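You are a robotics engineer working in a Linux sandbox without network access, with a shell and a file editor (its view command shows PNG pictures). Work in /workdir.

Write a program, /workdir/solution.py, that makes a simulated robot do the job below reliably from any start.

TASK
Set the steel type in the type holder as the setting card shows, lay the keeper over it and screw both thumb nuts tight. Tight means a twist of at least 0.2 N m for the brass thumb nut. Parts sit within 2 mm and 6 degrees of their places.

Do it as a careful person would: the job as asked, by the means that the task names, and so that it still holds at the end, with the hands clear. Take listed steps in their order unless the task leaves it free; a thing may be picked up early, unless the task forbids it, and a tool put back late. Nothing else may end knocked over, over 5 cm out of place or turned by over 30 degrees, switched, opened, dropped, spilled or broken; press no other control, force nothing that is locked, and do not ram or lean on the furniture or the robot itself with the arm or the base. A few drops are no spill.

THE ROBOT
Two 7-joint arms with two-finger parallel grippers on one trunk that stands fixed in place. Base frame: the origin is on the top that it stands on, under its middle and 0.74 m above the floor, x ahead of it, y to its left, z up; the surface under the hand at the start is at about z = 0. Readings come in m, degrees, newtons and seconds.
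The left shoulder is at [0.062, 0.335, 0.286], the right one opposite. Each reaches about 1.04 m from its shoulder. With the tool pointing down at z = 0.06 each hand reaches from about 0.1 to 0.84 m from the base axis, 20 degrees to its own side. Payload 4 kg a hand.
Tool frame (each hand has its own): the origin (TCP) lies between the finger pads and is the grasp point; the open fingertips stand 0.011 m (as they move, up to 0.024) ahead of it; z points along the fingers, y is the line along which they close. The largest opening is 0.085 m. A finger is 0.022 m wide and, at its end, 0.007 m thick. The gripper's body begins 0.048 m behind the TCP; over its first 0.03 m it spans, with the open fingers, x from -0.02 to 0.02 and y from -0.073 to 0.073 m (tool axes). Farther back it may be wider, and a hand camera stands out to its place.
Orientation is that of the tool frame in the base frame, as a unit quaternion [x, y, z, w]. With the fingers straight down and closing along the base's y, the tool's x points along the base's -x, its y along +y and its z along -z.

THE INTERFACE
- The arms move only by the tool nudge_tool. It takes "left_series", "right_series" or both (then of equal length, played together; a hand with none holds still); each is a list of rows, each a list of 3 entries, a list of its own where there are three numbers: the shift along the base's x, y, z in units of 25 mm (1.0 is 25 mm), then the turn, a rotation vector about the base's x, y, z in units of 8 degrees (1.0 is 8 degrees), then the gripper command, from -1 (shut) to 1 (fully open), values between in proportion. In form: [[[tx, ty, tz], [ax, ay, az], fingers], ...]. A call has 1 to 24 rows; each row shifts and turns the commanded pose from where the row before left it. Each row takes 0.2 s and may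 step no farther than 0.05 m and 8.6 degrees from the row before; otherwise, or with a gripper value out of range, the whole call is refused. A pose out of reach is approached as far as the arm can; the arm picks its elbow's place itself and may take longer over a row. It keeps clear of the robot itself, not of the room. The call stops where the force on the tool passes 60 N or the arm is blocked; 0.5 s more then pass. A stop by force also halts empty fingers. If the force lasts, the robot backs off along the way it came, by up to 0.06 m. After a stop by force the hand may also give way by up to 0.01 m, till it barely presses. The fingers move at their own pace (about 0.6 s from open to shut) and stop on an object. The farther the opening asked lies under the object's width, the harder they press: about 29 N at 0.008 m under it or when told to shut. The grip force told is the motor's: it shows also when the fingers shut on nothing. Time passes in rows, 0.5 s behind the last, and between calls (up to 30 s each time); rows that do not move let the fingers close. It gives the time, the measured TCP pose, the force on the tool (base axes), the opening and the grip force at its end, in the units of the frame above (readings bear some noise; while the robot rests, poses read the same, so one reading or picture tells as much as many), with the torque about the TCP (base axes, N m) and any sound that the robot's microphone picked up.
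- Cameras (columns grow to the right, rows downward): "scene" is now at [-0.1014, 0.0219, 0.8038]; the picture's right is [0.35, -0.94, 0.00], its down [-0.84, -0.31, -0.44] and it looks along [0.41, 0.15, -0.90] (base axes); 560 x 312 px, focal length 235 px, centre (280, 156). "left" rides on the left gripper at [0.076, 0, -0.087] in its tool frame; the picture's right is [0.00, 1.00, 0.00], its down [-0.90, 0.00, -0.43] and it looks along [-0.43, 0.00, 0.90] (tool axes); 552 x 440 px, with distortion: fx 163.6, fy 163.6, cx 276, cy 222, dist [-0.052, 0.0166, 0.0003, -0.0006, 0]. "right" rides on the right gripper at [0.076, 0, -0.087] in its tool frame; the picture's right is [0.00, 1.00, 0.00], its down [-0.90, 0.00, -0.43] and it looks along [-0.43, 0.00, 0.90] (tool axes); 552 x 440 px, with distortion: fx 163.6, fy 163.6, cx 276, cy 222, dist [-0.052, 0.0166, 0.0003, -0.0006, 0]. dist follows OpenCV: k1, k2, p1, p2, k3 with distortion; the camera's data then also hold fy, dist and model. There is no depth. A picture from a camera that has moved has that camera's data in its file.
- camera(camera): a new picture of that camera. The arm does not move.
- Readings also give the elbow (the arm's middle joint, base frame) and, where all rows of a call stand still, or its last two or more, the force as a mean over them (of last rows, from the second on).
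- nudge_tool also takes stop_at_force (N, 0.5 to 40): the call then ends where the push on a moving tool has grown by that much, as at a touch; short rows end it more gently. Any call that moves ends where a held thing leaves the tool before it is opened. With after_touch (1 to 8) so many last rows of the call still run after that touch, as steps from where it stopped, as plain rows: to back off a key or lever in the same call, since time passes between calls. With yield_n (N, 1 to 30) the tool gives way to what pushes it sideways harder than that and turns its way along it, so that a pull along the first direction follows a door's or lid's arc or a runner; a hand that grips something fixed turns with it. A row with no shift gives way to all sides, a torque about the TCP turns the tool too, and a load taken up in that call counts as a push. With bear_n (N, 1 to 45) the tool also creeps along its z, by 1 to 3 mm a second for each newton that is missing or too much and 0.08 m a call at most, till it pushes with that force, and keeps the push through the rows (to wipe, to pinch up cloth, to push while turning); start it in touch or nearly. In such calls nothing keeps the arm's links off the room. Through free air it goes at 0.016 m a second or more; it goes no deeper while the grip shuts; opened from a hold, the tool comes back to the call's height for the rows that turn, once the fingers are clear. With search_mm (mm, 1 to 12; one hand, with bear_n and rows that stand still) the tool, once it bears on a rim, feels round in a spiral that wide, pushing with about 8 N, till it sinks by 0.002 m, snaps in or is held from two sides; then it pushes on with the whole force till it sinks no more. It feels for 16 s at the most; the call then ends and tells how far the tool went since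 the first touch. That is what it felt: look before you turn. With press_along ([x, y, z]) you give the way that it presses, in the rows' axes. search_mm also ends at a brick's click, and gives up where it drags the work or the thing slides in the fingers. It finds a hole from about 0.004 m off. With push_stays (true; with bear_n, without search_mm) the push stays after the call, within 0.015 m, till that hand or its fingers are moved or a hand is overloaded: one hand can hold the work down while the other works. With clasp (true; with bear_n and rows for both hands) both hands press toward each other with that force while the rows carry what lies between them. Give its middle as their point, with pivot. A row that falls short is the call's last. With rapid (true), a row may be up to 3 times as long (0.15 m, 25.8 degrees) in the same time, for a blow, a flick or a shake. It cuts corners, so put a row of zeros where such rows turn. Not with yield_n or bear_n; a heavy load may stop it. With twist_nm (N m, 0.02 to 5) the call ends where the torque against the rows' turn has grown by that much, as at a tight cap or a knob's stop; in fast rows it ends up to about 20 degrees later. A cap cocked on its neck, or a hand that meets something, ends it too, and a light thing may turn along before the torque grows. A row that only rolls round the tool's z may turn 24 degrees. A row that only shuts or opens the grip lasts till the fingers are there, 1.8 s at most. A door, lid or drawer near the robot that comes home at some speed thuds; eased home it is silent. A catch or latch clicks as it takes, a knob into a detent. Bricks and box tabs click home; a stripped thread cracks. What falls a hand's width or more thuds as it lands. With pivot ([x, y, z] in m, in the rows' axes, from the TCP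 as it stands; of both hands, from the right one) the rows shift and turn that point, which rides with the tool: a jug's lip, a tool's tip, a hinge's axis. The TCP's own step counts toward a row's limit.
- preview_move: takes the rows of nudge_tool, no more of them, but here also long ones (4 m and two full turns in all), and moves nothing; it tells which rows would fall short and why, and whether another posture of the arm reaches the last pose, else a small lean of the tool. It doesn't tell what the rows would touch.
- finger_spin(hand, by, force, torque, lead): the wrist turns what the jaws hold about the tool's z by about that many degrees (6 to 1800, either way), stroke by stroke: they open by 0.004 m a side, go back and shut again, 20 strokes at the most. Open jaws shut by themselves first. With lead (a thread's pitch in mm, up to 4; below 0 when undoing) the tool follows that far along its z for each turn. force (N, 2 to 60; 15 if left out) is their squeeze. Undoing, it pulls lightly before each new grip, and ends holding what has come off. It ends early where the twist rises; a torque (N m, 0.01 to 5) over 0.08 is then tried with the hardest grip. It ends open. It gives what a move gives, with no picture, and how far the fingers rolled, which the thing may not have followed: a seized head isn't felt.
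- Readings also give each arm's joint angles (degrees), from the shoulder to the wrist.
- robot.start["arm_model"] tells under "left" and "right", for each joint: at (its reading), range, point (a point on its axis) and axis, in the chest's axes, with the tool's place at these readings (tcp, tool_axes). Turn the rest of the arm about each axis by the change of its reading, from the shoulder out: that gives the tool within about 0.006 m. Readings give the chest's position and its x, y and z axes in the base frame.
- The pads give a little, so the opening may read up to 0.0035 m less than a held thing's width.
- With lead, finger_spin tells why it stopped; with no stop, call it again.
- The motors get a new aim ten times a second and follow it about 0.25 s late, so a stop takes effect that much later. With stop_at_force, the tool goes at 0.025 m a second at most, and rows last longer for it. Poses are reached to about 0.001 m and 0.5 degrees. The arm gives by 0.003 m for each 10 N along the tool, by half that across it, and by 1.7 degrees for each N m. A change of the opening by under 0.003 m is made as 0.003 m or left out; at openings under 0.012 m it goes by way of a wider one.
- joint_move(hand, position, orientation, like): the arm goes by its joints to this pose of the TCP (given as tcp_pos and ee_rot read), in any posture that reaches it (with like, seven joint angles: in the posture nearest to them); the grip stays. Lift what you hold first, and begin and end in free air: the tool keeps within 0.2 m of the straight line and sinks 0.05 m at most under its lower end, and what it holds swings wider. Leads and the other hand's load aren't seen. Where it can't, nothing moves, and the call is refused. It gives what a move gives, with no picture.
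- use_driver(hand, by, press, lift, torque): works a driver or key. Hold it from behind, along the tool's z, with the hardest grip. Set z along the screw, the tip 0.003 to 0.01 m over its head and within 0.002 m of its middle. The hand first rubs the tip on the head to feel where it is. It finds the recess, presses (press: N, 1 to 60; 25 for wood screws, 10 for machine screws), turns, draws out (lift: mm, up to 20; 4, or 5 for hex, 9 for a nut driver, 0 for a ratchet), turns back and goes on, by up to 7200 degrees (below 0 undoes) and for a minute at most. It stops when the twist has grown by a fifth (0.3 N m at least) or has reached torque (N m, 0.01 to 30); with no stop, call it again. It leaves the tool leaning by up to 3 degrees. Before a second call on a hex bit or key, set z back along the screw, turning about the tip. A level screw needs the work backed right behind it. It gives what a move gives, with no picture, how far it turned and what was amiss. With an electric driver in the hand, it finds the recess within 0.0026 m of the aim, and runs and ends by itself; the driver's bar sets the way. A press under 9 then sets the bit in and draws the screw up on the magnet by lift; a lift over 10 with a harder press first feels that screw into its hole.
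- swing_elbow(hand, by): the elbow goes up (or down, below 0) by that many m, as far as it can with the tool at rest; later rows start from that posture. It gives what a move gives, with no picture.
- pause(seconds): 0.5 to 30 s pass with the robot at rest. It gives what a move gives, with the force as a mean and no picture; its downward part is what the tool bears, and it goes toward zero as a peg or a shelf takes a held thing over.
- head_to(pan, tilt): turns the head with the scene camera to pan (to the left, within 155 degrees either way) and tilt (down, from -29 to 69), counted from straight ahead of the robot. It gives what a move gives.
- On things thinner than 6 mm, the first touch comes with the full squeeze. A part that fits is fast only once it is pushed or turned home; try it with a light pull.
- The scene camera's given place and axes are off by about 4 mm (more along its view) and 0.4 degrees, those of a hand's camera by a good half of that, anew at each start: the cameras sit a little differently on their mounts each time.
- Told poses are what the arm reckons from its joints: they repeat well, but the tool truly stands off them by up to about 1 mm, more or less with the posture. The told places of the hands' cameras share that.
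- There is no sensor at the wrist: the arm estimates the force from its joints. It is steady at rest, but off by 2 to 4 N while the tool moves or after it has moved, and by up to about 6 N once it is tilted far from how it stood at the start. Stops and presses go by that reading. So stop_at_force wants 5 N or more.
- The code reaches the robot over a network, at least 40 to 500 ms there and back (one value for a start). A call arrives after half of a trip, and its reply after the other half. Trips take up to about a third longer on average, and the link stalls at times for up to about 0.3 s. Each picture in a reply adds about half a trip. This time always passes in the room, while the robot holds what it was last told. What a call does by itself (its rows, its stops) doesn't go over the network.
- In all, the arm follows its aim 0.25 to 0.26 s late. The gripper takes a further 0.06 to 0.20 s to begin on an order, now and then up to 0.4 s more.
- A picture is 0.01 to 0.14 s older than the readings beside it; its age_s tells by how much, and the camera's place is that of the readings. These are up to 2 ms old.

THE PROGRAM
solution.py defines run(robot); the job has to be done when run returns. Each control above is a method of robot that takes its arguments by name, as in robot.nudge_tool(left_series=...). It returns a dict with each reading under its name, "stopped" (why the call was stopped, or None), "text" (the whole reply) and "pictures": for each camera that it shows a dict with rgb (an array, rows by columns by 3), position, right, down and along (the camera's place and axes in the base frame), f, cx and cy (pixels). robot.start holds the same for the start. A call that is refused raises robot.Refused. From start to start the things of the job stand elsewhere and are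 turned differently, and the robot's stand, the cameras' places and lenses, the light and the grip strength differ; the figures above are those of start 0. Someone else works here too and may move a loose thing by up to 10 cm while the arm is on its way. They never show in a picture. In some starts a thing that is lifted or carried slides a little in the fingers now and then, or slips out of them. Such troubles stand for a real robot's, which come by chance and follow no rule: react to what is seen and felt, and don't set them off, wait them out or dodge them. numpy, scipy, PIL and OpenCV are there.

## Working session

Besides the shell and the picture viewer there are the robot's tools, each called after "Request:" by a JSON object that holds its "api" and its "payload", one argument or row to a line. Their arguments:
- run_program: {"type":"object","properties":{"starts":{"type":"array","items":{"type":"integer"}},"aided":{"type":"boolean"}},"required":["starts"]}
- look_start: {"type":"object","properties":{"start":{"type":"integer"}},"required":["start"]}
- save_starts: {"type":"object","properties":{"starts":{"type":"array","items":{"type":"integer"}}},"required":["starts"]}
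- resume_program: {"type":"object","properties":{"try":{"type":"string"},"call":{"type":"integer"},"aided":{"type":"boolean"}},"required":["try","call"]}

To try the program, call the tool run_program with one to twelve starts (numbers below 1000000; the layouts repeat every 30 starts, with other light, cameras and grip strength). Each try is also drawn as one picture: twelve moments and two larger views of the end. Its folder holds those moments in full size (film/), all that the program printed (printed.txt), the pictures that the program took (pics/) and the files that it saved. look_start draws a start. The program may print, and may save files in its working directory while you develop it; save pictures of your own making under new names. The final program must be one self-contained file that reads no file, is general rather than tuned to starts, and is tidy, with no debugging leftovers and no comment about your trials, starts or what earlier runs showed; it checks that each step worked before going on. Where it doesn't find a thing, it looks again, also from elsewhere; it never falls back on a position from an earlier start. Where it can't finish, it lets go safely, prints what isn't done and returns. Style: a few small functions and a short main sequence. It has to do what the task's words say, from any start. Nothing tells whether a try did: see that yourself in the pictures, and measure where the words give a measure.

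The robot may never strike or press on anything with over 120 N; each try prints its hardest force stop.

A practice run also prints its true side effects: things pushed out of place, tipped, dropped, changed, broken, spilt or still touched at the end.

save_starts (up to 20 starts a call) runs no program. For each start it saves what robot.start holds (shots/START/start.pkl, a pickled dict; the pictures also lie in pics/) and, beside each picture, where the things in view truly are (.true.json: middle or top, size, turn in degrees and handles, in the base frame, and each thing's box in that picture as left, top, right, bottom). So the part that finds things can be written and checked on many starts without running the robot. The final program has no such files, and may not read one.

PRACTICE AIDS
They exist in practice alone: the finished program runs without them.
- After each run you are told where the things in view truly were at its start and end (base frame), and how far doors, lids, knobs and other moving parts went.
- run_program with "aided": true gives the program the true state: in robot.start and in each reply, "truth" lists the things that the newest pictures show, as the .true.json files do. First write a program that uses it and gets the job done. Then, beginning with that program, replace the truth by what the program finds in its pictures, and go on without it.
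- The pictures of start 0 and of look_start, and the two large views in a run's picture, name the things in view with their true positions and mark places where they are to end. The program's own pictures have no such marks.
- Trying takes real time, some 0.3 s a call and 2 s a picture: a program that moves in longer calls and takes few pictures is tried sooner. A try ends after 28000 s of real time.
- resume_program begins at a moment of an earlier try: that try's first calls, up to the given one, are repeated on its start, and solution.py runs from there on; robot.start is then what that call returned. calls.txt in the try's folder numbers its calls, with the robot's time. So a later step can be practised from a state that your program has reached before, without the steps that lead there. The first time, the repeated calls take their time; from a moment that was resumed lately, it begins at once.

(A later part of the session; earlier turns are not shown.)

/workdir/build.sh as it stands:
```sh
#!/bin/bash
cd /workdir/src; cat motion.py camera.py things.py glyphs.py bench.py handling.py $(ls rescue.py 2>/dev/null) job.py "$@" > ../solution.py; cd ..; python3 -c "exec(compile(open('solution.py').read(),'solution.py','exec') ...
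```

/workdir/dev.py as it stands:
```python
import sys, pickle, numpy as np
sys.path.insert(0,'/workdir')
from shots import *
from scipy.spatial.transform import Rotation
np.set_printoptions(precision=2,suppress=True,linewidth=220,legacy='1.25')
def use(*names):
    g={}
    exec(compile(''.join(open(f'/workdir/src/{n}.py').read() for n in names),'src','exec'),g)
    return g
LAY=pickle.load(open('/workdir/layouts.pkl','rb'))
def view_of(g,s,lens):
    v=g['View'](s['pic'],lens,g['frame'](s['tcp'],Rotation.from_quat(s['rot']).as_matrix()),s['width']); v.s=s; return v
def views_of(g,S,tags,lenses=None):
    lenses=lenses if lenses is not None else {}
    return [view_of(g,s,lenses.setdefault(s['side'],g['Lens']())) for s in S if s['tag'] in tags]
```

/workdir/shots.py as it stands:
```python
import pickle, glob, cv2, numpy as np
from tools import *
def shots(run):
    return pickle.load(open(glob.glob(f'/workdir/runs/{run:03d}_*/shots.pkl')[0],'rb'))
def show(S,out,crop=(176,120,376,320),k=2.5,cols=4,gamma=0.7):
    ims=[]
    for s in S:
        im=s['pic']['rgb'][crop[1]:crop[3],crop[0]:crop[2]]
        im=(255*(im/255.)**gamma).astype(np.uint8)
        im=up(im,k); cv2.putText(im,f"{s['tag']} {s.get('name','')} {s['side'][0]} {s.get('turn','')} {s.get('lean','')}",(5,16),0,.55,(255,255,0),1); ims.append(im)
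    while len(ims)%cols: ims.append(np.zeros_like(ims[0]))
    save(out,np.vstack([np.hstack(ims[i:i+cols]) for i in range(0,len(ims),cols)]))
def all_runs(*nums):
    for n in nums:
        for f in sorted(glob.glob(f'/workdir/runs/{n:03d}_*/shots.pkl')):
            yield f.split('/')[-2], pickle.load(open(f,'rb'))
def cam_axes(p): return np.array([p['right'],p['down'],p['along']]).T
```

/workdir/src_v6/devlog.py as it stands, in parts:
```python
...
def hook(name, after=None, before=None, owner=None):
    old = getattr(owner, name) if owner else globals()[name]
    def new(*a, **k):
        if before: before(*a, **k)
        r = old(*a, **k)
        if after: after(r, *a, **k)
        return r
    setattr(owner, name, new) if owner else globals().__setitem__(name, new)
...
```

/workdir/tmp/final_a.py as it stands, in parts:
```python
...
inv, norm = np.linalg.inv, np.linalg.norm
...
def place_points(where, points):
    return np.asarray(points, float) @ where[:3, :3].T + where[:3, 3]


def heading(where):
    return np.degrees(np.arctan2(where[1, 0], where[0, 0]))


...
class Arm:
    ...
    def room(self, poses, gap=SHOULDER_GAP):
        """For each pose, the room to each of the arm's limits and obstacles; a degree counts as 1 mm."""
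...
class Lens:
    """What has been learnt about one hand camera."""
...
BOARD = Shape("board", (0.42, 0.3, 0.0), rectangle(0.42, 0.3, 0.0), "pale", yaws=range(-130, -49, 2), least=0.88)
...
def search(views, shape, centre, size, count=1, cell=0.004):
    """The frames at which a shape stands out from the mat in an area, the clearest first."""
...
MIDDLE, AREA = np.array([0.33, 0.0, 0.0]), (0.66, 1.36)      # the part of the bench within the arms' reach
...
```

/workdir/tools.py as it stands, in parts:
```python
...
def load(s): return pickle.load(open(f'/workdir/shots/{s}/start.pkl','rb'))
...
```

```bash
cd /workdir; md5sum solution.py; cat off.py | head -60; cat > tmp/b1.py <<'EOF'
import pickle, numpy as np
S = pickle.load(open('runs/053_start324/shots.pkl', 'rb'))
for i, s in enumerate(S):
    L = [(t['centre'], t.get('yaw')) for t in s['truth'] if 'leaflet' in t['name']]
    if i < 4 or i > 62: print(i, s['call'], s['tag'], s['side'], np.round(s['pose'], 2), L)
EOF
./py tmp/b1.py
```

```text
1247d1e5862b5bc12e998be00b4fd68b  solution.py
from dev import *
g=use('motion','camera','things','glyphs','bench','handling','rescue','job'); globals().update(g)
import time
class R:
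    def __init__(s,n): s.start=load(n)
def mk(n):
    L=LAY[n]; b=Bench(R(n))
    b.holder=Thing(HOLDER,flat_frame(*L['holder'],0,-90)); b.keeper=Thing(KEEPER,flat_frame(*L['keeper'][:2],.018,L['keeper'][2]))
    b.blocks=[Thing(BLOCK,flat_frame(*L[k][:2],0,L[k][2])) for k in 'AB']; b.nuts=[Thing(NUT,flat_frame(*x[:2],0,-180)) for x in L['nuts']]
    cards=[flat_frame(c[1],c[2],0,c[3])@frame([0,-.0965,0]) for c in L['cards']]
    face=lattice(.42,.3,.01).reshape(-1,3)+[0,.15,0]
    for a in b.arms:
        if cards: a.boards=cKDTree(np.vstack([place_points(c@BOARD_FACE,face) for c in cards]))
    T=[Thing(TYPE,moved(k.where,s)) for k in b.blocks for s in SLOTS]
    b.line=[T[i] for i in (6,3,11,12,0,5,7,9,13,2)]; b.spare=[t for t in T if t not in b.line]
    return b,b.line
def mk2(n):
    b,line=mk(n)
    under = moved(b.keeper.where, -KEEPER_ON_REST * UP)
    b.rest = [Thing(REST_PLATE, under)] + [Thing(REST_BAR, moved(under, [x, 0, 0])) for x in (-0.07, 0.07)]
    pts=[place_points(t.where, voxels(t.shape.size,.005).reshape(-1,3)) for t in b.things+b.rest]
    edge=lattice(*AREA,.005).reshape(-1,3)+MIDDLE
    b.clutter=np.vstack(pts+[edge[(edge[:,0]>.6)|(edge[:,0]<.12)]])
    return b,line
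0 16 survey/persist left [ 0.36  0.11  0.31 10.   12.  ] []
1 27 survey/persist right [  0.36  -0.11   0.31 -10.    12.  ] [([0.493, -0.231, 0.133], -87.0)]
2 32 calibrate/new right [ 1.7e-01  1.2e-01  1.0e-01  1.5e+02 -7.5e+00] []
3 36 calibrate/new right [ 1.70e-01  1.10e-01  9.00e-02 -1.65e+02  0.00e+00] []
63 501 views/locate right [ 2.60e-01 -1.20e-01  9.00e-02 -1.35e+02 -7.50e+00] []
64 507 grasp/new right [ 3.20e-01 -5.00e-02  6.00e-02 -1.26e+02 -0.00e+00] []
65 523 views/locate right [ 1.2e-01  1.3e-01  1.1e-01  1.8e+02 -0.0e+00] []
66 528 views/locate right [  0.3   -0.18   0.1  -15.    -0.  ] []
67 532 views/look_round right [ 2.4e-01 -1.0e-01  9.0e-02 -1.5e+02 -1.5e+01] []
68 536 views/look_round right [ 3.1e-01 -1.2e-01  9.0e-02 -1.5e+02 -3.0e+01] []
69 540 views/look_round right [ 2.8e-01 -6.0e-02  9.0e-02 -1.2e+02 -3.0e+01] []
70 544 views/look_round right [  0.29  -0.14   0.09 -60.   -30.  ] []
71 549 views/look_round right [ 2.5e-01 -4.0e-02  9.0e-02  1.2e+02 -3.0e+01] []
72 554 views/look_round right [ 2.7e-01 -8.0e-02  1.0e-01 -1.5e+02  7.5e+00] []
73 558 views/look_round right [  0.33  -0.19   0.09 -90.    22.5 ] []
74 563 views/look_round right [ 3.20e-01 -2.00e-02  1.10e-01  1.65e+02 -1.50e+01] []
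75 567 views/look_round right [ 3.2e-01 -6.0e-02  1.1e-01 -9.0e+01 -1.5e+01] []
76 571 views/look_round right [  0.32  -0.08   0.11 -15.   -15.  ] []
77 575 views/look_round right [ 2.3e-01 -1.2e-01  9.0e-02 -1.2e+02 -1.5e+01] []
78 580 views/look_round right [ 2.50e-01 -9.00e-02  9.00e-02 -1.65e+02 -4.50e+01] []
79 584 views/look_round right [ 2.4e-01 -5.0e-02  9.0e-02 -1.2e+02 -4.5e+01] []
80 588 views/look_round right [ 3.1e-01 -4.0e-02  9.0e-02 -1.5e+01 -4.5e+01] []
81 592 views/look_round right [ 0.33 -0.16  0.09 -0.   -7.5 ] []
82 627 views/locate left [ 1.30e-01  1.10e-01  1.00e-01 -1.65e+02  7.50e+00] []
83 632 views/look_round left [ 0.19 -0.46  0.11 90.   22.5 ] [([0.493, -0.231, 0.133], -87.0)]
84 636 views/look_round left [ 0.37 -0.51  0.1  90.   37.5 ] [([0.493, -0.231, 0.133], -87.0)]
85 641 views/look_round left [ 1.4e-01 -5.2e-01  1.0e-01 -1.2e+02 -4.5e+01] [([0.493, -0.231, 0.133], -87.0)]
86 651 views/look_round right [  0.14  -0.46   0.19  15.   -45.  ] [([0.493, -0.231, 0.133], -87.0)]
87 655 views/look_round right [ 1.3e-01 -4.8e-01  1.0e-01  1.2e+02 -4.5e+01] [([0.493, -0.231, 0.133], -87.0)]
```

```bash
cd /workdir; cat dev.py | head -50; cat > tmp/b2.py <<'EOF'
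from off import *
import pickle, glob
for run in sys.argv[1:]:
  for d in sorted(glob.glob(run)):
    S = pickle.load(open(d + '/shots.pkl', 'rb'))
    lens = dict(left=Lens(), right=Lens())
    V = [view_of(g, s, lens[s['side']]) for s in S if s['tag'].startswith('survey')]
    truth = {t['name']: t for s in S[:40] for t in s['truth'] if 'leaflet' in t['name'] and 'holder' in t['name'] or t['name'] == 'setting card'}
    found = search(V, BOARD, MIDDLE, (0.75, 1.8), 2)
    out = []
    for n, t in truth.items():
        c = [place_points(w, [0, .0965, 0])[:2] - t['centre'][:2] for w in found]
        i = int(np.argmin([norm(x) for x in c])); out.append((n[:7], (c[i] * 1000).round().tolist(), round(heading(found[i]) - t['yaw'])))
    print(d[5:], len(V), len(found), out, '<<<<' if len(found) < 2 or max(norm(o[1]) for o in out) > 20 else '')
EOF
sed -i '1a import sys' tmp/b2.py; ./py tmp/b2.py 'runs/053_start*' 'runs/044_start*'
```

```text
import sys, pickle, numpy as np
sys.path.insert(0,'/workdir')
from shots import *
from scipy.spatial.transform import Rotation
np.set_printoptions(precision=2,suppress=True,linewidth=220,legacy='1.25')
def use(*names):
    g={}
    exec(compile(''.join(open(f'/workdir/src/{n}.py').read() for n in names),'src','exec'),g)
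    return g
LAY=pickle.load(open('/workdir/layouts.pkl','rb'))
def view_of(g,s,lens):
    v=g['View'](s['pic'],lens,g['frame'](s['tcp'],Rotation.from_quat(s['rot']).as_matrix()),s['width']); v.s=s; return v
def views_of(g,S,tags,lenses=None):
    lenses=lenses if lenses is not None else {}
    return [view_of(g,s,lenses.setdefault(s['side'],g['Lens']())) for s in S if s['tag'] in tags]
053_start312 2 2 [('type ho', [-1.0, -7.0], 0), ('setting', [0.0, 9.0], 1)] 
053_start313 2 2 [('setting', [9.0, 101.0], 0), ('type ho', [1.0, -47.0], 3)] <<<<
053_start315 2 2 [('setting', [-6.0, 20.0], 0), ('type ho', [-4.0, -3.0], 0)] <<<<
053_start321 2 2 [('type ho', [-3.0, -1.0], -1), ('setting', [-2.0, 6.0], 0)] 
053_start322 2 2 [('setting', [0.0, 1.0], 0)] 
053_start323 2 2 [('type ho', [-2.0, 6.0], 0), ('setting', [2.0, 5.0], 0)] 
053_start324 2 2 [('setting', [-3.0, 1.0], 0), ('type ho', [-1.0, -4.0], -1)] Traceback (most recent call last):
  File "/workdir/tmp/b2.py", line 15, in <module>
    print(d[5:], len(V), len(found), out, '<<<<' if len(found) < 2 or max(norm(o[1]) for o in out) > 20 else '')
                                                                      ~~~^^^^^^^^^^^^^^^^^^^^^^^^^
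ValueError: max() iterable argument is empty
```

```bash
cd /workdir; cat > src/routelog.py <<'EOF'
def _going(arm, poses, *a, **k):
    DEV['route'] = (arm.side, arm.pose, np.atleast_2d(poses), arm.room(poses), arm.boards.data)
hook('go', before=_going, owner=Arm)
def _hit(r, arm, rows, **k):
    if 'passed its limit' in (arm.reply['stopped'] or ''):
        pickle.dump(DEV['route'], open('route.pkl', 'wb')); raise SystemError('hit')
hook('play', _hit, owner=Arm)
EOF
./build.sh devlog.py routelog.py; for s in 312 328; do grep -E "spin|TROUBLE|felt to|SEARCHED|tighten|wrung|aim shot|put down|LOOKED" runs/053_start$s/log.txt | grep -v STOP | awk '/held brass/{f=1} f' | cut -c1-200 | head -34; echo; done
```

```text
1859 solution.py
[779s 622]   aim shot 64 change [0.6, -0.1, 0.6] [0. 0. 0.] | held brass thumb nut err [0.0, 0.1, -0.3] yaw 78.9 tilt 0 | base type keeper err [0.4, -0.7, -0.6] yaw -0.2 tilt 0 z 35.9
[789s 634]   felt to 49.1 F [ 0.1 -1.2  1.3]
[853s 717]     # 601 spin [245.8, 235.5, 74.8] 0.0421 ['fingers rolled: 990.0']
[925s 803]     # 602 spin [245.5, 235.3, 71.3] 0.0421 ['fingers rolled: 900.0']
[1010s 907]     # 603 spin [246.0, 235.7, 69.7] 0.0417 ['fingers rolled: 651.0', 'stopped: the twist at the wrist rose to the torque asked for']
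[1034s 932]   wrung
[1080s 993]     # 614 spin [246.0, 235.2, 69.5] 0.0421 ['fingers rolled: 360.0']
[1138s 1065]     # 615 spin [245.0, 235.5, 67.2] 0.0417 ['fingers rolled: 260.0', 'stopped: the twist at the wrist rose to the torque asked for']
[1160s 1090]   wrung
[1197s 1144]     # 625 spin [245.7, 235.3, 69.7] 0.0421 ['fingers rolled: 360.0']
[1271s 1242]     # 626 spin [245.8, 236.0, 66.0] 0.0417 ['fingers rolled: 360.0']
[1271s 1242]   tighten False 66.0
[1337s 1336]     # 627 spin [246.3, 238.1, 67.7] 0.0417 ['fingers rolled: -690.0']
[1414s 1438]     # 628 spin [245.9, 235.3, 70.6] 0.0417 ['fingers rolled: -720.0']
[1486s 1522]     # 629 spin [246.2, 236.1, 73.4] 0.0417 ['fingers rolled: -720.0']
[1557s 1599]     # 630 spin [245.7, 235.5, 76.5] 0.0417 ['fingers rolled: -720.0']
[1631s 1677]     # 631 spin [245.1, 235.8, 80.9] 0.0417 ['fingers rolled: -720.0']
[1710s 1753]     # 632 spin [245.5, 236.1, 84.1] 0.0417 ['fingers rolled: -720.0']
[1760s 1802]     # 633 spin [245.9, 236.0, 88.9] 0.0413 ['fingers rolled: -303.0', 'stopped: it turns too hard, or the strokes slip, at about 0.27 N m']
[1763s 1804]     # 634 spin [245.8, 236.0, 88.9] 0.0 ['fingers rolled: 0.0']
[1763s 1804] TROUBLE a thumb nut does not come tight call 634
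[1807s 1848] LOOKED FOR nut [245.3, 235.8, 48.5] tilt 0.0 brass thumb nut err [0.3, -0.2, -0.5] yaw -78.1 tilt 0
[1896s 1934]     # 681 spin [245.2, 235.2, 74.5] 0.0417 ['fingers rolled: 1010.0']
[1968s 2007]     # 682 spin [245.5, 235.1, 70.8] 0.0417 ['fingers rolled: 900.0']
[2007s 2047]     # 683 spin [245.2, 235.5, 69.3] 0.0417 ['fingers rolled: 255.0', 'stopped: the twist at the wrist rose to the torque asked for']
[2029s 2072]   wrung
[2066s 2117]     # 693 spin [244.5, 236.4, 70.3] 0.0417 ['fingers rolled: 360.0']
[2103s 2159]     # 694 spin [245.8, 235.7, 70.3] 0.0417 ['fingers rolled: 155.0', 'stopped: the twist at the wrist rose to the torque asked for']
[2126s 2186]   wrung
[2156s 2230]     # 704 spin [245.4, 235.7, 70.0] 0.0417 ['fingers rolled: 360.0']
[2186s 2267]     # 705 spin [245.2, 235.6, 69.7] 0.0417 ['fingers rolled: 164.0', 'stopped: the twist at the wrist rose to the torque asked for']
[2211s 2295]   wrung
[2249s 2347]     # 716 spin [243.1, 236.7, 69.3] 0.0417 ['fingers rolled: 360.0']
[2249s 2347]   tighten False 69.3

[608s 489]   aim shot 66 change [-0.1, 0.3, -0.1] [0. 0. 0.] | held brass thumb nut err [0.1, 0.6, 0.3] yaw 116.9 tilt 0 | base type keeper err [0.7, 0.3, -0.6] yaw -0.1 tilt 0 z 35.9
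[616s 498]   felt to 48.9 F [-1.1 -1.2  7.6]
[681s 581]     # 518 spin [295.6, 285.4, 73.8] 0.042 ['fingers rolled: 980.0']
[753s 661]     # 519 spin [295.5, 285.3, 70.7] 0.042 ['fingers rolled: 900.0']
[792s 706]     # 520 spin [295.5, 285.6, 70.4] 0.0417 ['fingers rolled: 284.0', 'stopped: the twist at the wrist rose to the torque asked for']
[814s 731]   wrung
[826s 746]     # 530 spin [294.1, 286.2, 68.8] 0.042 ['fingers rolled: 1.0', 'stopped: the twist at the wrist rose to the torque asked for']
[826s 746]   tighten True 68.8
[874s 783]   aim shot 70 change [0.5, -0.0, 0.5] [0. 0. 0.] | held brass thumb nut err [-0.6, -0.4, -1.2] yaw 106.6 tilt 7 | base type keeper err [-0.5, 1.7, -0.3] yaw 0.1 tilt 0 z 36.2
[881s 790]   felt to 52.5 F [0.8 1.1 0.1]
[890s 803]   SEARCHED to 47.5
[955s 878]     # 572 spin [294.4, 74.3, 74.2] 0.0417 ['fingers rolled: 1030.0']
[1027s 963]     # 573 spin [294.6, 74.4, 72.0] 0.0417 ['fingers rolled: 900.0']
[1065s 1006]     # 574 spin [293.8, 74.2, 71.4] 0.042 ['fingers rolled: 255.0', 'stopped: the twist at the wrist rose to the torque asked for']
[1087s 1032]   wrung
[1124s 1085]     # 584 spin [293.6, 73.9, 72.7] 0.0417 ['fingers rolled: 360.0']
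[1184s 1166]     # 585 spin [292.9, 73.4, 74.3] 0.042 ['fingers rolled: 323.0', 'stopped: the twist at the wrist rose to the torque asked for']
[1206s 1194]   wrung
[1246s 1248]     # 595 spin [293.0, 73.9, 71.8] 0.0417 ['fingers rolled: 312.0', 'stopped: the twist at the wrist rose to the torque asked for']
[1267s 1276]   wrung
[1279s 1292]     # 605 spin [291.5, 72.8, 71.0] 0.0417 ['fingers rolled: 1.0', 'stopped: the twist at the wrist rose to the torque asked for']
[1279s 1292]   tighten False 71.0
[1363s 1425]     # 606 spin [292.9, 73.6, 74.3] 0.042 ['fingers rolled: -748.0']
[1440s 1519]     # 607 spin [293.6, 74.0, 77.7] 0.0417 ['fingers rolled: -840.0']
[1511s 1599]     # 608 spin [293.3, 74.1, 80.4] 0.0417 ['fingers rolled: -720.0']
[1580s 1668]     # 609 spin [293.1, 73.5, 88.4] 0.0276 ['fingers rolled: -720.0']
[1580s 1668] TROUBLE a thumb nut does not come tight call 609
[1594s 1681]   felt to 5.9 F [-0.3  0.6 -1.6]
[1597s 1682]   put down [   0.19    0.1     0.08 -116.77    0.13]
[1652s 1729] LOOKED FOR nut [188.4, 100.6, 0.8] tilt 0.0 brass thumb nut err [-1.6, 1.6, 0.8] yaw -85.4 tilt 0
[1690s 1755]   aim shot 80 change [0.2, 0.5, 0.1] [0. 0. 0.] | held brass thumb nut err [-0.8, 0.5, 1.3] yaw -85.7 tilt 0 | base type keeper err [-0.0, -0.3, -1.1] yaw -0.6 tilt 0 z 35.4
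[1702s 1768]   felt to 51.8 F [ 0.8  1.2 -0.7]
[1720s 1797]   SEARCHED to 47.9
[1785s 1872]     # 694 spin [295.6, 71.6, 71.7] 0.0411 ['fingers rolled: 1020.0']
```

Request:
{"api": "run_program", "payload": {
  "starts": [324],
  "aided": true
}}

```text
start 324: the program ran to its end; ended at 1648 s after 830 calls; force stops 0; side effects: none; picture: runs/055_start324/film.png
truly, at the start (base frame, m): figure seven type middle [0.206, 0.473, 0.025], turned -120.0 degrees; dash type middle [0.174, 0.417, 0.025], turned -120.0 degrees; letter k type middle [0.158, 0.389, 0.025], turned -120.0 degrees; figure two type middle [0.25, 0.429, 0.025], turned -120.0 degrees; letter p type middle [0.218, 0.374, 0.025], turned -120.0 degrees; figure three type middle [0.198, -0.138, 0.025], turned -102.0 degrees; figure five type middle [0.191, -0.169, 0.025], turned -102.0 degrees; letter l type middle [0.184, -0.201, 0.025], turned -102.0 degrees; figure seven type middle [0.26, -0.135, 0.025], turned -102.0 degrees; figure four type middle [0.246, -0.198, 0.025], turned -102.0 degrees; type keeper middle [0.305, 0.146, 0.02], turned -86.0 degrees; brass thumb nut middle [0.309, 0.302, 0.008], turned -96.0 degrees; brass thumb nut middle [0.322, -0.051, 0.008], turned -62.0 degrees; keeper rest middle [0.305, 0.146, 0.009], turned -86.0 degrees; setting card middle [0.494, 0.256, 0.133], turned -100.0 degrees; letter r type middle [0.204, -0.107, 0.025], turned -102.0 degrees
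truly, at the end (base frame, m): figure seven type middle [0.195, 0.184, 0.027], turned -90.0 degrees; dash type middle [0.195, 0.12, 0.027], turned -90.0 degrees; letter k type middle [0.195, 0.2, 0.027], turned -90.0 degrees; figure two type middle [0.195, 0.136, 0.027], turned -90.0 degrees; letter p type middle [0.195, 0.057, 0.027], turned -90.0 degrees; figure five type middle [0.195, 0.152, 0.027], turned -90.0 degrees; letter l type middle [0.195, 0.072, 0.027], turned -90.0 degrees; figure seven type middle [0.195, 0.104, 0.027], turned -88.0 degrees; figure four type middle [0.195, 0.089, 0.027], turned -90.0 degrees; type keeper middle [0.195, 0.128, 0.039], turned -90.0 degrees; brass thumb nut middle [0.195, 0.022, 0.049], turned -53.0 degrees; brass thumb nut middle [0.195, 0.234, 0.049], turned 64.0 degrees; outer plate middle [0.162, -0.807, 0.02], turned -90.0 degrees; push-on clip middle [0.217, -0.807, 0.019], turned -90.0 degrees; outer plate middle [0.272, -0.807, 0.02], turned -90.0 degrees; plate board middle [0.245, -0.86, 0.011], turned -90.0 degrees
```

```bash
cd /workdir; ./build.sh; ls runs/055_start324
```

```text
1742 solution.py
calls.txt
film
film.png
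log.txt
pics
printed.txt
shots.pkl
solution.py
```

```bash
cd /workdir && ls && md5sum solution.py tmp/final_a.py && wc -l src/*.py && cat build.sh
```

```text
both.sh
build.sh
build_truth.sh
dev.py
ed.py
kin.py
layouts.pkl
lib0.py
off.py
pics
py
runs
shots
shots.py
solution.py
src
src_v1
src_v2
src_v3
src_v4
src_v5
src_v6
start0
t1.py
t2.py
t3.py
t4.py
t5.py
tmp
tools.py
1247d1e5862b5bc12e998be00b4fd68b  solution.py
1247d1e5862b5bc12e998be00b4fd68b  tmp/final_a.py
   204 src/bench.py
   166 src/camera.py
    64 src/collect.py
   110 src/devlog.py
    46 src/drops.py
    88 src/glyphs.py
   336 src/handling.py
   193 src/job.py
    11 src/look1.py
   409 src/motion.py
     4 src/nuttest.py
    23 src/probe.py
   221 src/rescue.py
     7 src/routelog.py
     9 src/test1.py
   125 src/things.py
   110 src/truth1.py
   193 src/truth2.py
  2319 total
#!/bin/bash
cd /workdir/src; cat motion.py camera.py things.py glyphs.py bench.py handling.py $(ls rescue.py 2>/dev/null) job.py "$@" > ../solution.py; cd ..; python3 -c "exec(compile(open('solution.py').read(),'solution.py','exec'))" && wc -l solution.py
```

```bash
cd /workdir && cat src/motion.py
```

```text
"""Set steel type in its holder as the setting card shows, lay the keeper and screw both thumb nuts tight.

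The hand cameras find the things, read the card and measure each part in the fingers before it is
lowered. Every step is checked; a part that was moved or has fallen is looked for and taken again.
The main sequence is run(), at the end.
"""
from collections import namedtuple
from contextlib import suppress

import cv2
import numpy as np
from scipy.ndimage import gaussian_filter, gaussian_filter1d, map_coordinates
from scipy.optimize import least_squares, linear_sum_assignment
from scipy.spatial import cKDTree
from scipy.spatial.transform import Rotation


class Trouble(Exception):
    """A step did not work, but may if it is tried again."""


class DeadEnd(Exception):
    """The job cannot be finished."""


# ---------------------------------------------------------------- geometry
# Lengths are metres and angles degrees. A frame is a 4 x 4 matrix. A hand pose is
# (x, y, z, yaw, lean); a positive lean tips the fingers toward the hand camera's side.

UP, FLAT = np.array([0.0, 0.0, 1.0]), np.array([1.0, 1.0, 0.0])
inv, norm = np.linalg.inv, np.linalg.norm


def wrap(angle):
    return (angle + 180.0) % 360.0 - 180.0


def unit(v):
    return v / norm(v, axis=-1, keepdims=True)


def ramp(value, low, high):
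    return np.clip((value - low) / (high - low), 0, 1)


def spin(yaw):
    return Rotation.from_euler("z", yaw, degrees=True).as_matrix()


def frame(place, axes=np.eye(3)):
    result = np.eye(4)
    result[:3, :3], result[:3, 3] = axes, place
    return result


def flat_frame(x, y, z=0.0, yaw=0.0):
    return frame([x, y, z], spin(yaw))


def moved(start, by):
    """The frame shifted and, with six numbers, turned (rotation vector) in its own axes."""
    turn = Rotation.from_rotvec(by[3:6] if len(by) > 3 else [0, 0, 0], degrees=True)
    return start @ frame(by[:3], turn.as_matrix())


def place_points(where, points):
    return np.asarray(points, float) @ where[:3, :3].T + where[:3, 3]


def heading(where):
    return np.degrees(np.arctan2(where[1, 0], where[0, 0]))


def lattice(width, depth, cell):
    """Points on a plane, as rows from back to front and columns from left to right."""
    u = (np.arange(round(width / cell)) - (round(width / cell) - 1) / 2) * cell
    v = (np.arange(round(depth / cell)) - (round(depth / cell) - 1) / 2) * -cell
    return np.stack(np.broadcast_arrays(u[None], v[:, None], 0.0), -1)


def voxels(size, cell):
    """Points that fill a box round the origin, indexed by x, y and z."""
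    counts = np.round(np.divide(size, cell))
    return np.stack(np.meshgrid(*[(np.arange(n) - (n - 1) / 2) * cell for n in counts], indexing="ij"), -1)


def tool_axes(pose):
    angles = np.asarray(pose, float)[..., 3:5] + [0.0, 180.0]
    return Rotation.from_euler("ZY", angles, degrees=True).as_matrix()


def tool_frame(pose):
    return frame(pose[:3], tool_axes(pose))


def hand_pose(tool):
    yaw, lean = np.arctan2(-tool[0, 1], tool[1, 1]), np.arctan2(tool[2, 0], -tool[2, 2])
    return np.r_[tool[:3, 3], np.degrees([yaw, lean])]


def shifted(pose, by):
    return pose + np.r_[by, 0.0, 0.0]


def raised(pose, by):
    return shifted(pose, by * UP)


# ---------------------------------------------------------------- arms

WRIST = 0.3095                    # from the TCP back to the wrist joint
UPPER_ARM, FOREARM = 0.4208, 0.3143
REACH = (0.250, 0.722)            # usable distances from shoulder to wrist
FULL_OPENING = 0.085
TRAVEL_HEIGHT, CLUTTER_HEIGHT = 0.11, 0.041
BACK_OF_BENCH = 0.61
PARKED_JOINTS = [-75, 15, 0, 88, 0, 77, 0]
COLUMNS = np.array([[0.06, 0.33, 0.054], [0.06, -0.33, 0.054], [-0.015, 0.0, 0.042]])   # x, y, radius
SHOULDER_GAP = 0.018              # how far a hand keeps from the shoulders, unless it has to work there
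BODY_BALLS = np.array(            # x, y, z and radius in the tool frame, the wrist last
    [[0, .038, -.05, .024], [0, -.038, -.05, .024], [.072, 0, -.1, .03]]
    + [[0, 0, -back, .045] for back in (.1, .15, .2, .25, WRIST)])
FINGER_BALL = np.array([[0, 0, 0, .022]])
KEEPER_BALLS = np.array([[x, 0, .016, .022] for x in (-.105, -.05, 0, .05, .105)])
CAMERA_PLACE = np.array([0.076, 0.0, -0.087])
CAMERA_AXES = np.array([[0, -0.9, -0.43], [1, 0, 0], [0, -0.43, 0.9]])


def tip_ahead(opening):
    """How far the fingertips stand ahead of the TCP."""
    return 0.024 - 0.013 * ((opening + 0.012) / 0.097) ** 2


class Arm:
    def __init__(self, robot, side):
        self.robot, self.side = robot, side
        self.sign = 1 if side == "left" else -1
        self.shoulder = np.array([0.06, 0.33 * self.sign, 0.2857])
        self.reply = robot.start
        self.aim = self.tool
        self.opening = FULL_OPENING
        self.part = self.held = None      # the thing in the fingers, and its frame in the tool frame
        self.boards, self.clutter = cKDTree(np.zeros((0, 3))), cKDTree(np.zeros((0, 2)))
        self.lens = Lens()

    def read(self, name):
        return np.array(self.reply[f"{self.side}_{name}"], float)

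    @property
    def tool(self):
        """The measured tool frame."""
        return frame(self.read("tcp_pos"), Rotation.from_quat(self.read("ee_rot")).as_matrix())

    @property
    def width(self):
        return float(self.read("width"))

    @property
    def roll(self):
        """The wrist's last joint, counted the way of the yaw."""
        return -self.sign * self.read("joint angles")[6]

    @property
    def off_aim(self):
        miss = inv(self.aim) @ self.tool
        return norm(miss[:3, 3]) > 0.006 or Rotation.from_matrix(miss[:3, :3]).magnitude() > np.radians(6)

    @property
    def pose(self):
        """The commanded hand pose."""
        return hand_pose(self.aim)

    @property
    def load_height(self):
        """The height of the held part's underside."""
        return Thing(self.part.shape, self.tool @ self.held).lowest

    @property
    def bent_back(self):
        """Whether the wrist has flipped over, which narrows its range."""
        return self.read("joint angles")[5] < 0

    # -- reach

    def to_polar(self, pose):
        """Bearing and distance of the wrist, height, the camera's turn from outward, lean."""
        out = pose[:2] - WRIST * tool_axes(pose)[:2, 2] - self.shoulder[:2]
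        bearing = np.degrees(np.arctan2(out[1], out[0]))
        return np.array([bearing, np.hypot(*out), pose[2], wrap(pose[3] + 180 - bearing), pose[4]])

    def from_polar(self, polar):
        bearing, radius, z, turn, lean = np.moveaxis(np.asarray(polar, float), -1, 0)
        pose = np.stack([radius * np.cos(np.radians(bearing)), radius * np.sin(np.radians(bearing)),
                         z, turn + bearing - 180, lean], -1)
        pose[..., :2] += self.shoulder[:2] + WRIST * tool_axes(pose)[..., :2, 2]
        return pose

    def posture(self, poses):
        """Slope of the upper arm, bend and roll of the wrist and the bend's downward part, with the elbow up."""
        axes = tool_axes(poses)
        span = poses[:, :3] - WRIST * axes[:, :, 2] - self.shoulder
        length = norm(span, axis=1, keepdims=True)
        along = (UPPER_ARM ** 2 - FOREARM ** 2 + length ** 2) / (2 * length)
        rise = unit(UP - unit(span) * unit(span)[:, 2:])
        elbow = unit(span) * along + rise * np.sqrt(np.maximum(UPPER_ARM ** 2 - along ** 2, 0))
        fore = np.einsum("ni,nij->nj", unit(span - elbow), axes)
        under_forearm = np.cross(unit(np.cross(UP, span)), unit(span - elbow))
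        return np.degrees([np.arctan2(elbow[:, 2], np.sum(elbow[:, :2] * unit(span[:, :2]), axis=1)),
                           np.arccos(np.clip(fore[:, 2], -1, 1)), np.arctan2(fore[:, 1], fore[:, 0]),
                           np.arcsin(np.clip(np.sum(axes[:, :, 2] * under_forearm, axis=1), -1, 1))])

    def room(self, poses, gap=SHOULDER_GAP):
        """For each pose, the room to each of the arm's limits and obstacles; a degree counts as 1 mm."""
        poses = np.atleast_2d(poses)
        shape = np.r_[KEEPER_BALLS if self.part and self.part.shape is KEEPER else FINGER_BALL, BODY_BALLS]
        balls, radius = poses[:, None, :3] + np.einsum("nij,bj->nbi", tool_axes(poses), shape[:, :3]), shape[:, 3]
        span = balls[:, -1] - self.shoulder
        slope, bend, roll, dip = self.posture(poses)
        forearm = self.shoulder[:2] + np.linspace(0.3, 1, 8)[:, None, None] * span[:, :2]
        columns = norm(balls[:, :, None, :2] - COLUMNS[:, :2], axis=-1) - COLUMNS[:, 2]
        columns[:, -len(BODY_BALLS):, :2] -= gap
        boards = self.boards.query(balls, distance_upper_bound=0.15)[0]
        body, girth = balls[:, -len(BODY_BALLS):], BODY_BALLS[:, 3]
        clutter = np.hypot(self.clutter.query(body[..., :2], distance_upper_bound=0.08)[0],
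                           np.maximum(body[..., 2] - CLUTTER_HEIGHT, 0))
        return np.c_[norm(span, axis=1) - REACH[0], REACH[1] - norm(span, axis=1),
                     np.c_[81 - slope, dip - 6, 112 - bend, 158 - abs(roll)] / 1000,
                     np.min(np.minimum(clutter, body[..., 2] - 0.008) - girth, axis=1),
                     np.min(columns.min(2) - radius, axis=1), np.min(boards - radius, axis=1) - 0.012,
                     norm(forearm - COLUMNS[2, :2], axis=-1).min(0) - 0.085,
                     BACK_OF_BENCH - np.max(balls[..., 0] + radius, axis=1)]

    def margin(self, poses, gap=SHOULDER_GAP):
        """The least room over the last but one axis of an array of poses."""
        poses = np.asarray(poses, float)
        return self.room(poses.reshape(-1, 5), gap).reshape(poses.shape[:-2] + (-1,)).min(-1)

    def route(self, start, goal, detour=0):
        """Poses from start to goal that swing round the shoulder and keep clear, or None.

        Ever wider ways are tried, from the given one on.
        """
        a, b = self.to_polar(start), self.to_polar(goal)
        if abs(a[3]) > 120 and np.array_equal(start, self.pose):
            a[3] += 360 * np.round((self.roll - a[3]) / 360)
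        floor = np.minimum(0.0, self.room([start, goal]).min(0) - 0.002)
        floor[5] = -1.0 if abs(a[3]) > 150 else floor[5]
        chance = np.random.default_rng(0)
        for attempt in range(detour, 400):
            stops = [a, b]
            if attempt:
                shift = chance.normal(size=5) * [12, 0.05, 0.08, 25, 8] * min(2.0, attempt / 40)
                shift[2] = abs(shift[2])
                stops[1:1] = a + (b - a) * np.sort(chance.random((2, 5 if attempt % 2 else 1)), axis=0) + shift
            poses = self.from_polar(np.vstack([
                np.linspace(p, q, 2 + int(np.max(abs(q - p) / [4, .03, .03, 7, 5])))[1:]
                for p, q in zip(stops, stops[1:])]))
            if np.all(self.room(poses) >= floor):
                return poses
        return None

    def viewpoints(self, points, toward=UP, nearest=0.15, like=None, offsets=np.zeros((1, 3)), share=1.0):
        """Poses that show a share of these points from a direction: the handiest or the most alike first.

        The camera stands on that line of sight through the points' middle, or at one of the offsets from it.
        """
        yaw, lean, distance, offset = (grid.ravel() for grid in np.meshgrid(
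            np.arange(-180, 180, 15), np.arange(-45, 46, 7.5), nearest + np.arange(0, 0.25, 0.02), range(len(offsets))))
        poses = np.c_[np.zeros((len(yaw), 3)), yaw + (0 if like is None else like[3]), lean]
        axes = tool_axes(poses)
        eyes = np.mean(points, axis=0) + distance[:, None] * toward + offsets[offset]
        poses[:, :3] = eyes - axes @ CAMERA_PLACE
        camera = self.robot.start["pictures"][self.side]
        pixels = to_pixels(camera, *np.moveaxis((points - eyes[:, None]) @ axes @ CAMERA_AXES, -1, 0))
        central = norm(pixels - [camera["cx"], camera["cy"]], axis=-1) < 205
        shown = np.mean(in_picture(camera, pixels, 0.0) & central, axis=1)
        cost = 600 * distance + 200 * norm(offsets[offset], axis=1) + 90 * (1 - shown) + (
            0.4 * abs(lean) + 0.15 * abs(self.posture(poses)[2]) if like is None
            else 2.5 * abs(yaw) + 1.5 * abs(lean - like[4]))
        lowest = TRAVEL_HEIGHT if self.part else 0.085
        order = np.argsort(cost)
        poses = poses[order[((shown >= share) & (poses[:, 2] > lowest))[order]]]
        return poses[self.room(poses).min(1) > 0.004] if len(poses) else poses

    # -- moves

    def rows(self, poses, step, turn=8.0):
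        rows, last = [], self.aim
        grip = float(np.clip(2 * self.opening / FULL_OPENING - 1, -1, 1))
        for tool in map(tool_frame, np.atleast_2d(poses)):
            shift = tool[:3, 3] - last[:3, 3]
            twist = Rotation.from_matrix(tool[:3, :3] @ last[:3, :3].T).as_rotvec(degrees=True)
            n = 1 + int(max(norm(shift) / step, norm(twist) / turn) - 1e-6)
            rows += [[(shift / n / 0.025).tolist(), (twist / n / 8).tolist(), grip]] * n
            last = tool
        return rows

    def in_reach(self, poses):
        """Ask the robot whether it can follow these poses from where it is."""
        poses = poses[np.unique(np.linspace(0, len(poses) - 1, 24).round().astype(int))]
        try:
            reply = self.robot.preview_move(**{f"{self.side}_series": self.rows(poses, 10.0, 360.0)})
        except self.robot.Refused:
            return True
        return "fall short" not in reply["text"]

    def play(self, rows, **options):
        """Run rows; returns False if the robot stopped early."""
        for first in range(0, len(rows), 24):
            batch = rows[first:first + 24]
            self.reply = self.robot.nudge_tool(**{f"{self.side}_series": batch}, **options)
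            for shift, twist, _ in batch:
                turn = Rotation.from_rotvec(np.multiply(twist, 8), degrees=True).as_matrix()
                self.aim = frame(self.aim[:3, 3] + np.multiply(shift, 0.025), turn @ self.aim[:3, :3])
            stopped = self.reply["stopped"]
            if self.off_aim and not stopped:      # the arm may just be late
                self.reply = self.robot.pause(seconds=1.5)
            if stopped or self.off_aim:
                if options:
                    self.aim[2, 3] = self.tool[2, 3]
                else:
                    self.aim = self.tool
                if stopped and "left the tool" in stopped:
                    raise Trouble("a part slipped out of the fingers")
                return False
        return True

    def go(self, poses, step=0.045):
        """Follow poses; where the arm falls short in free air, it goes on from the nearest of them."""
        poses = np.atleast_2d(poses)
        for _ in range(3):
            if self.play(self.rows(poses, step)):
                return
            if self.reply["stopped"] or norm(self.read("ft_force")) > 12:
                break
            poses = poses[np.argmin(norm(wrap(poses - self.pose) * [1, 1, 1, 0.005, 0.005], axis=1)):]
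        raise Trouble(f"the {self.side} arm does not get through")

    def try_travel(self, goal):
        """Go to a pose if the robot finds a whole way there open; returns whether it did."""
        self.rise_to(min(TRAVEL_HEIGHT, goal[2]))
        for detour in (0, 40, 80):
            way = self.route(self.pose, goal, detour)
            if way is not None and self.in_reach(way):
                self.go(way)
                return True
        return False

    def travel(self, goal):
        if not self.try_travel(goal):
            way = self.route(self.pose, goal)
            if way is None:
                raise Trouble(f"no clear way for the {self.side} hand")
            self.go(way)

    def rise_to(self, z, step=0.02):
        """Lift the hand straight up or, where the arm cannot do that, slantwise to where it has more room."""
        if self.pose[2] > z - 0.001 or self.play(self.rows(raised(self.pose, z - self.pose[2]), step)):
            return
        top, free = raised(self.pose, z - self.pose[2]), self.pose[2] > 0.07
        tops = np.array([[shifted(top, free * aside[:3])] for far in (0.03, 0.05) for aside in circle(far, 0, 12)])
        tops = tops[np.argsort(-self.margin(tops))[:12]]
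        self.play(self.rows(next(filter(self.in_reach, tops), top), step))
        if self.pose[2] < min(z, TRAVEL_HEIGHT) - 0.01:
            raise Trouble(f"the {self.side} hand cannot be lifted")

    def steer(self, point, goal, heights):
        """Lower a point that rides with the tool over a goal, correcting by the measured pose."""
        for step, height in enumerate(heights + heights[-1:] * 3):
            miss = goal - place_points(self.tool, point)
            if step >= len(heights) and norm(miss[:2]) < 0.0005:
                break
            self.go(shifted(self.pose, miss * ([0.5, 0.5, 1] if step else [0.8, 0.8, 1]) + height * UP), 0.008)

    def feel_down(self, z, force=7.0):
        """Gently lower the held part till its underside is at a height, or it meets something."""
        for _ in range(3):
            before = self.load_height
            arrived = self.play(self.rows(raised(self.pose, z - before), 0.002), stop_at_force=force)
            if arrived or self.load_height < z + 0.001 or before - self.load_height < 0.001:
                break

    def feel_round(self):
        """Bear down lightly and feel in a spiral till the held part sinks."""
        self.play([[[0, 0, 0], [0, 0, 0], -1]] * 2, bear_n=8, search_mm=4, press_along=[0, 0, -1])
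        self.aim = self.tool

    def set_opening(self, opening):
        self.opening = opening
        self.play(self.rows(self.pose, 1.0))
        return self.width

    def park(self):
        """Go to the side of the bench and put the wrist and the elbow in order there."""
        home = self.from_polar([75.0 * self.sign, 0.42, 0.31, 0.0, 0.0])
        if self.bent_back:
            self.travel(self.from_polar([75.0 * self.sign, 0.42, 0.42, 0.0, 50.0]))
            with suppress(self.robot.Refused):
                self.reply = self.robot.joint_move(hand=self.side, position=home[:3].tolist(), like=PARKED_JOINTS,
                                                   orientation=Rotation.from_matrix(tool_axes(home)).as_quat().tolist())
                self.aim = tool_frame(home)
        self.travel(home)
        if abs(self.read("joint angles")[2]) > 25:
            self.reply = self.robot.swing_elbow(hand=self.side, by=0.3)

    def look(self):
        self.reply = self.robot.pause(seconds=0.5)
        picture = self.robot.camera(camera=self.side)["pictures"][self.side]
        return View(picture, self.lens, self.tool, self.width)
```

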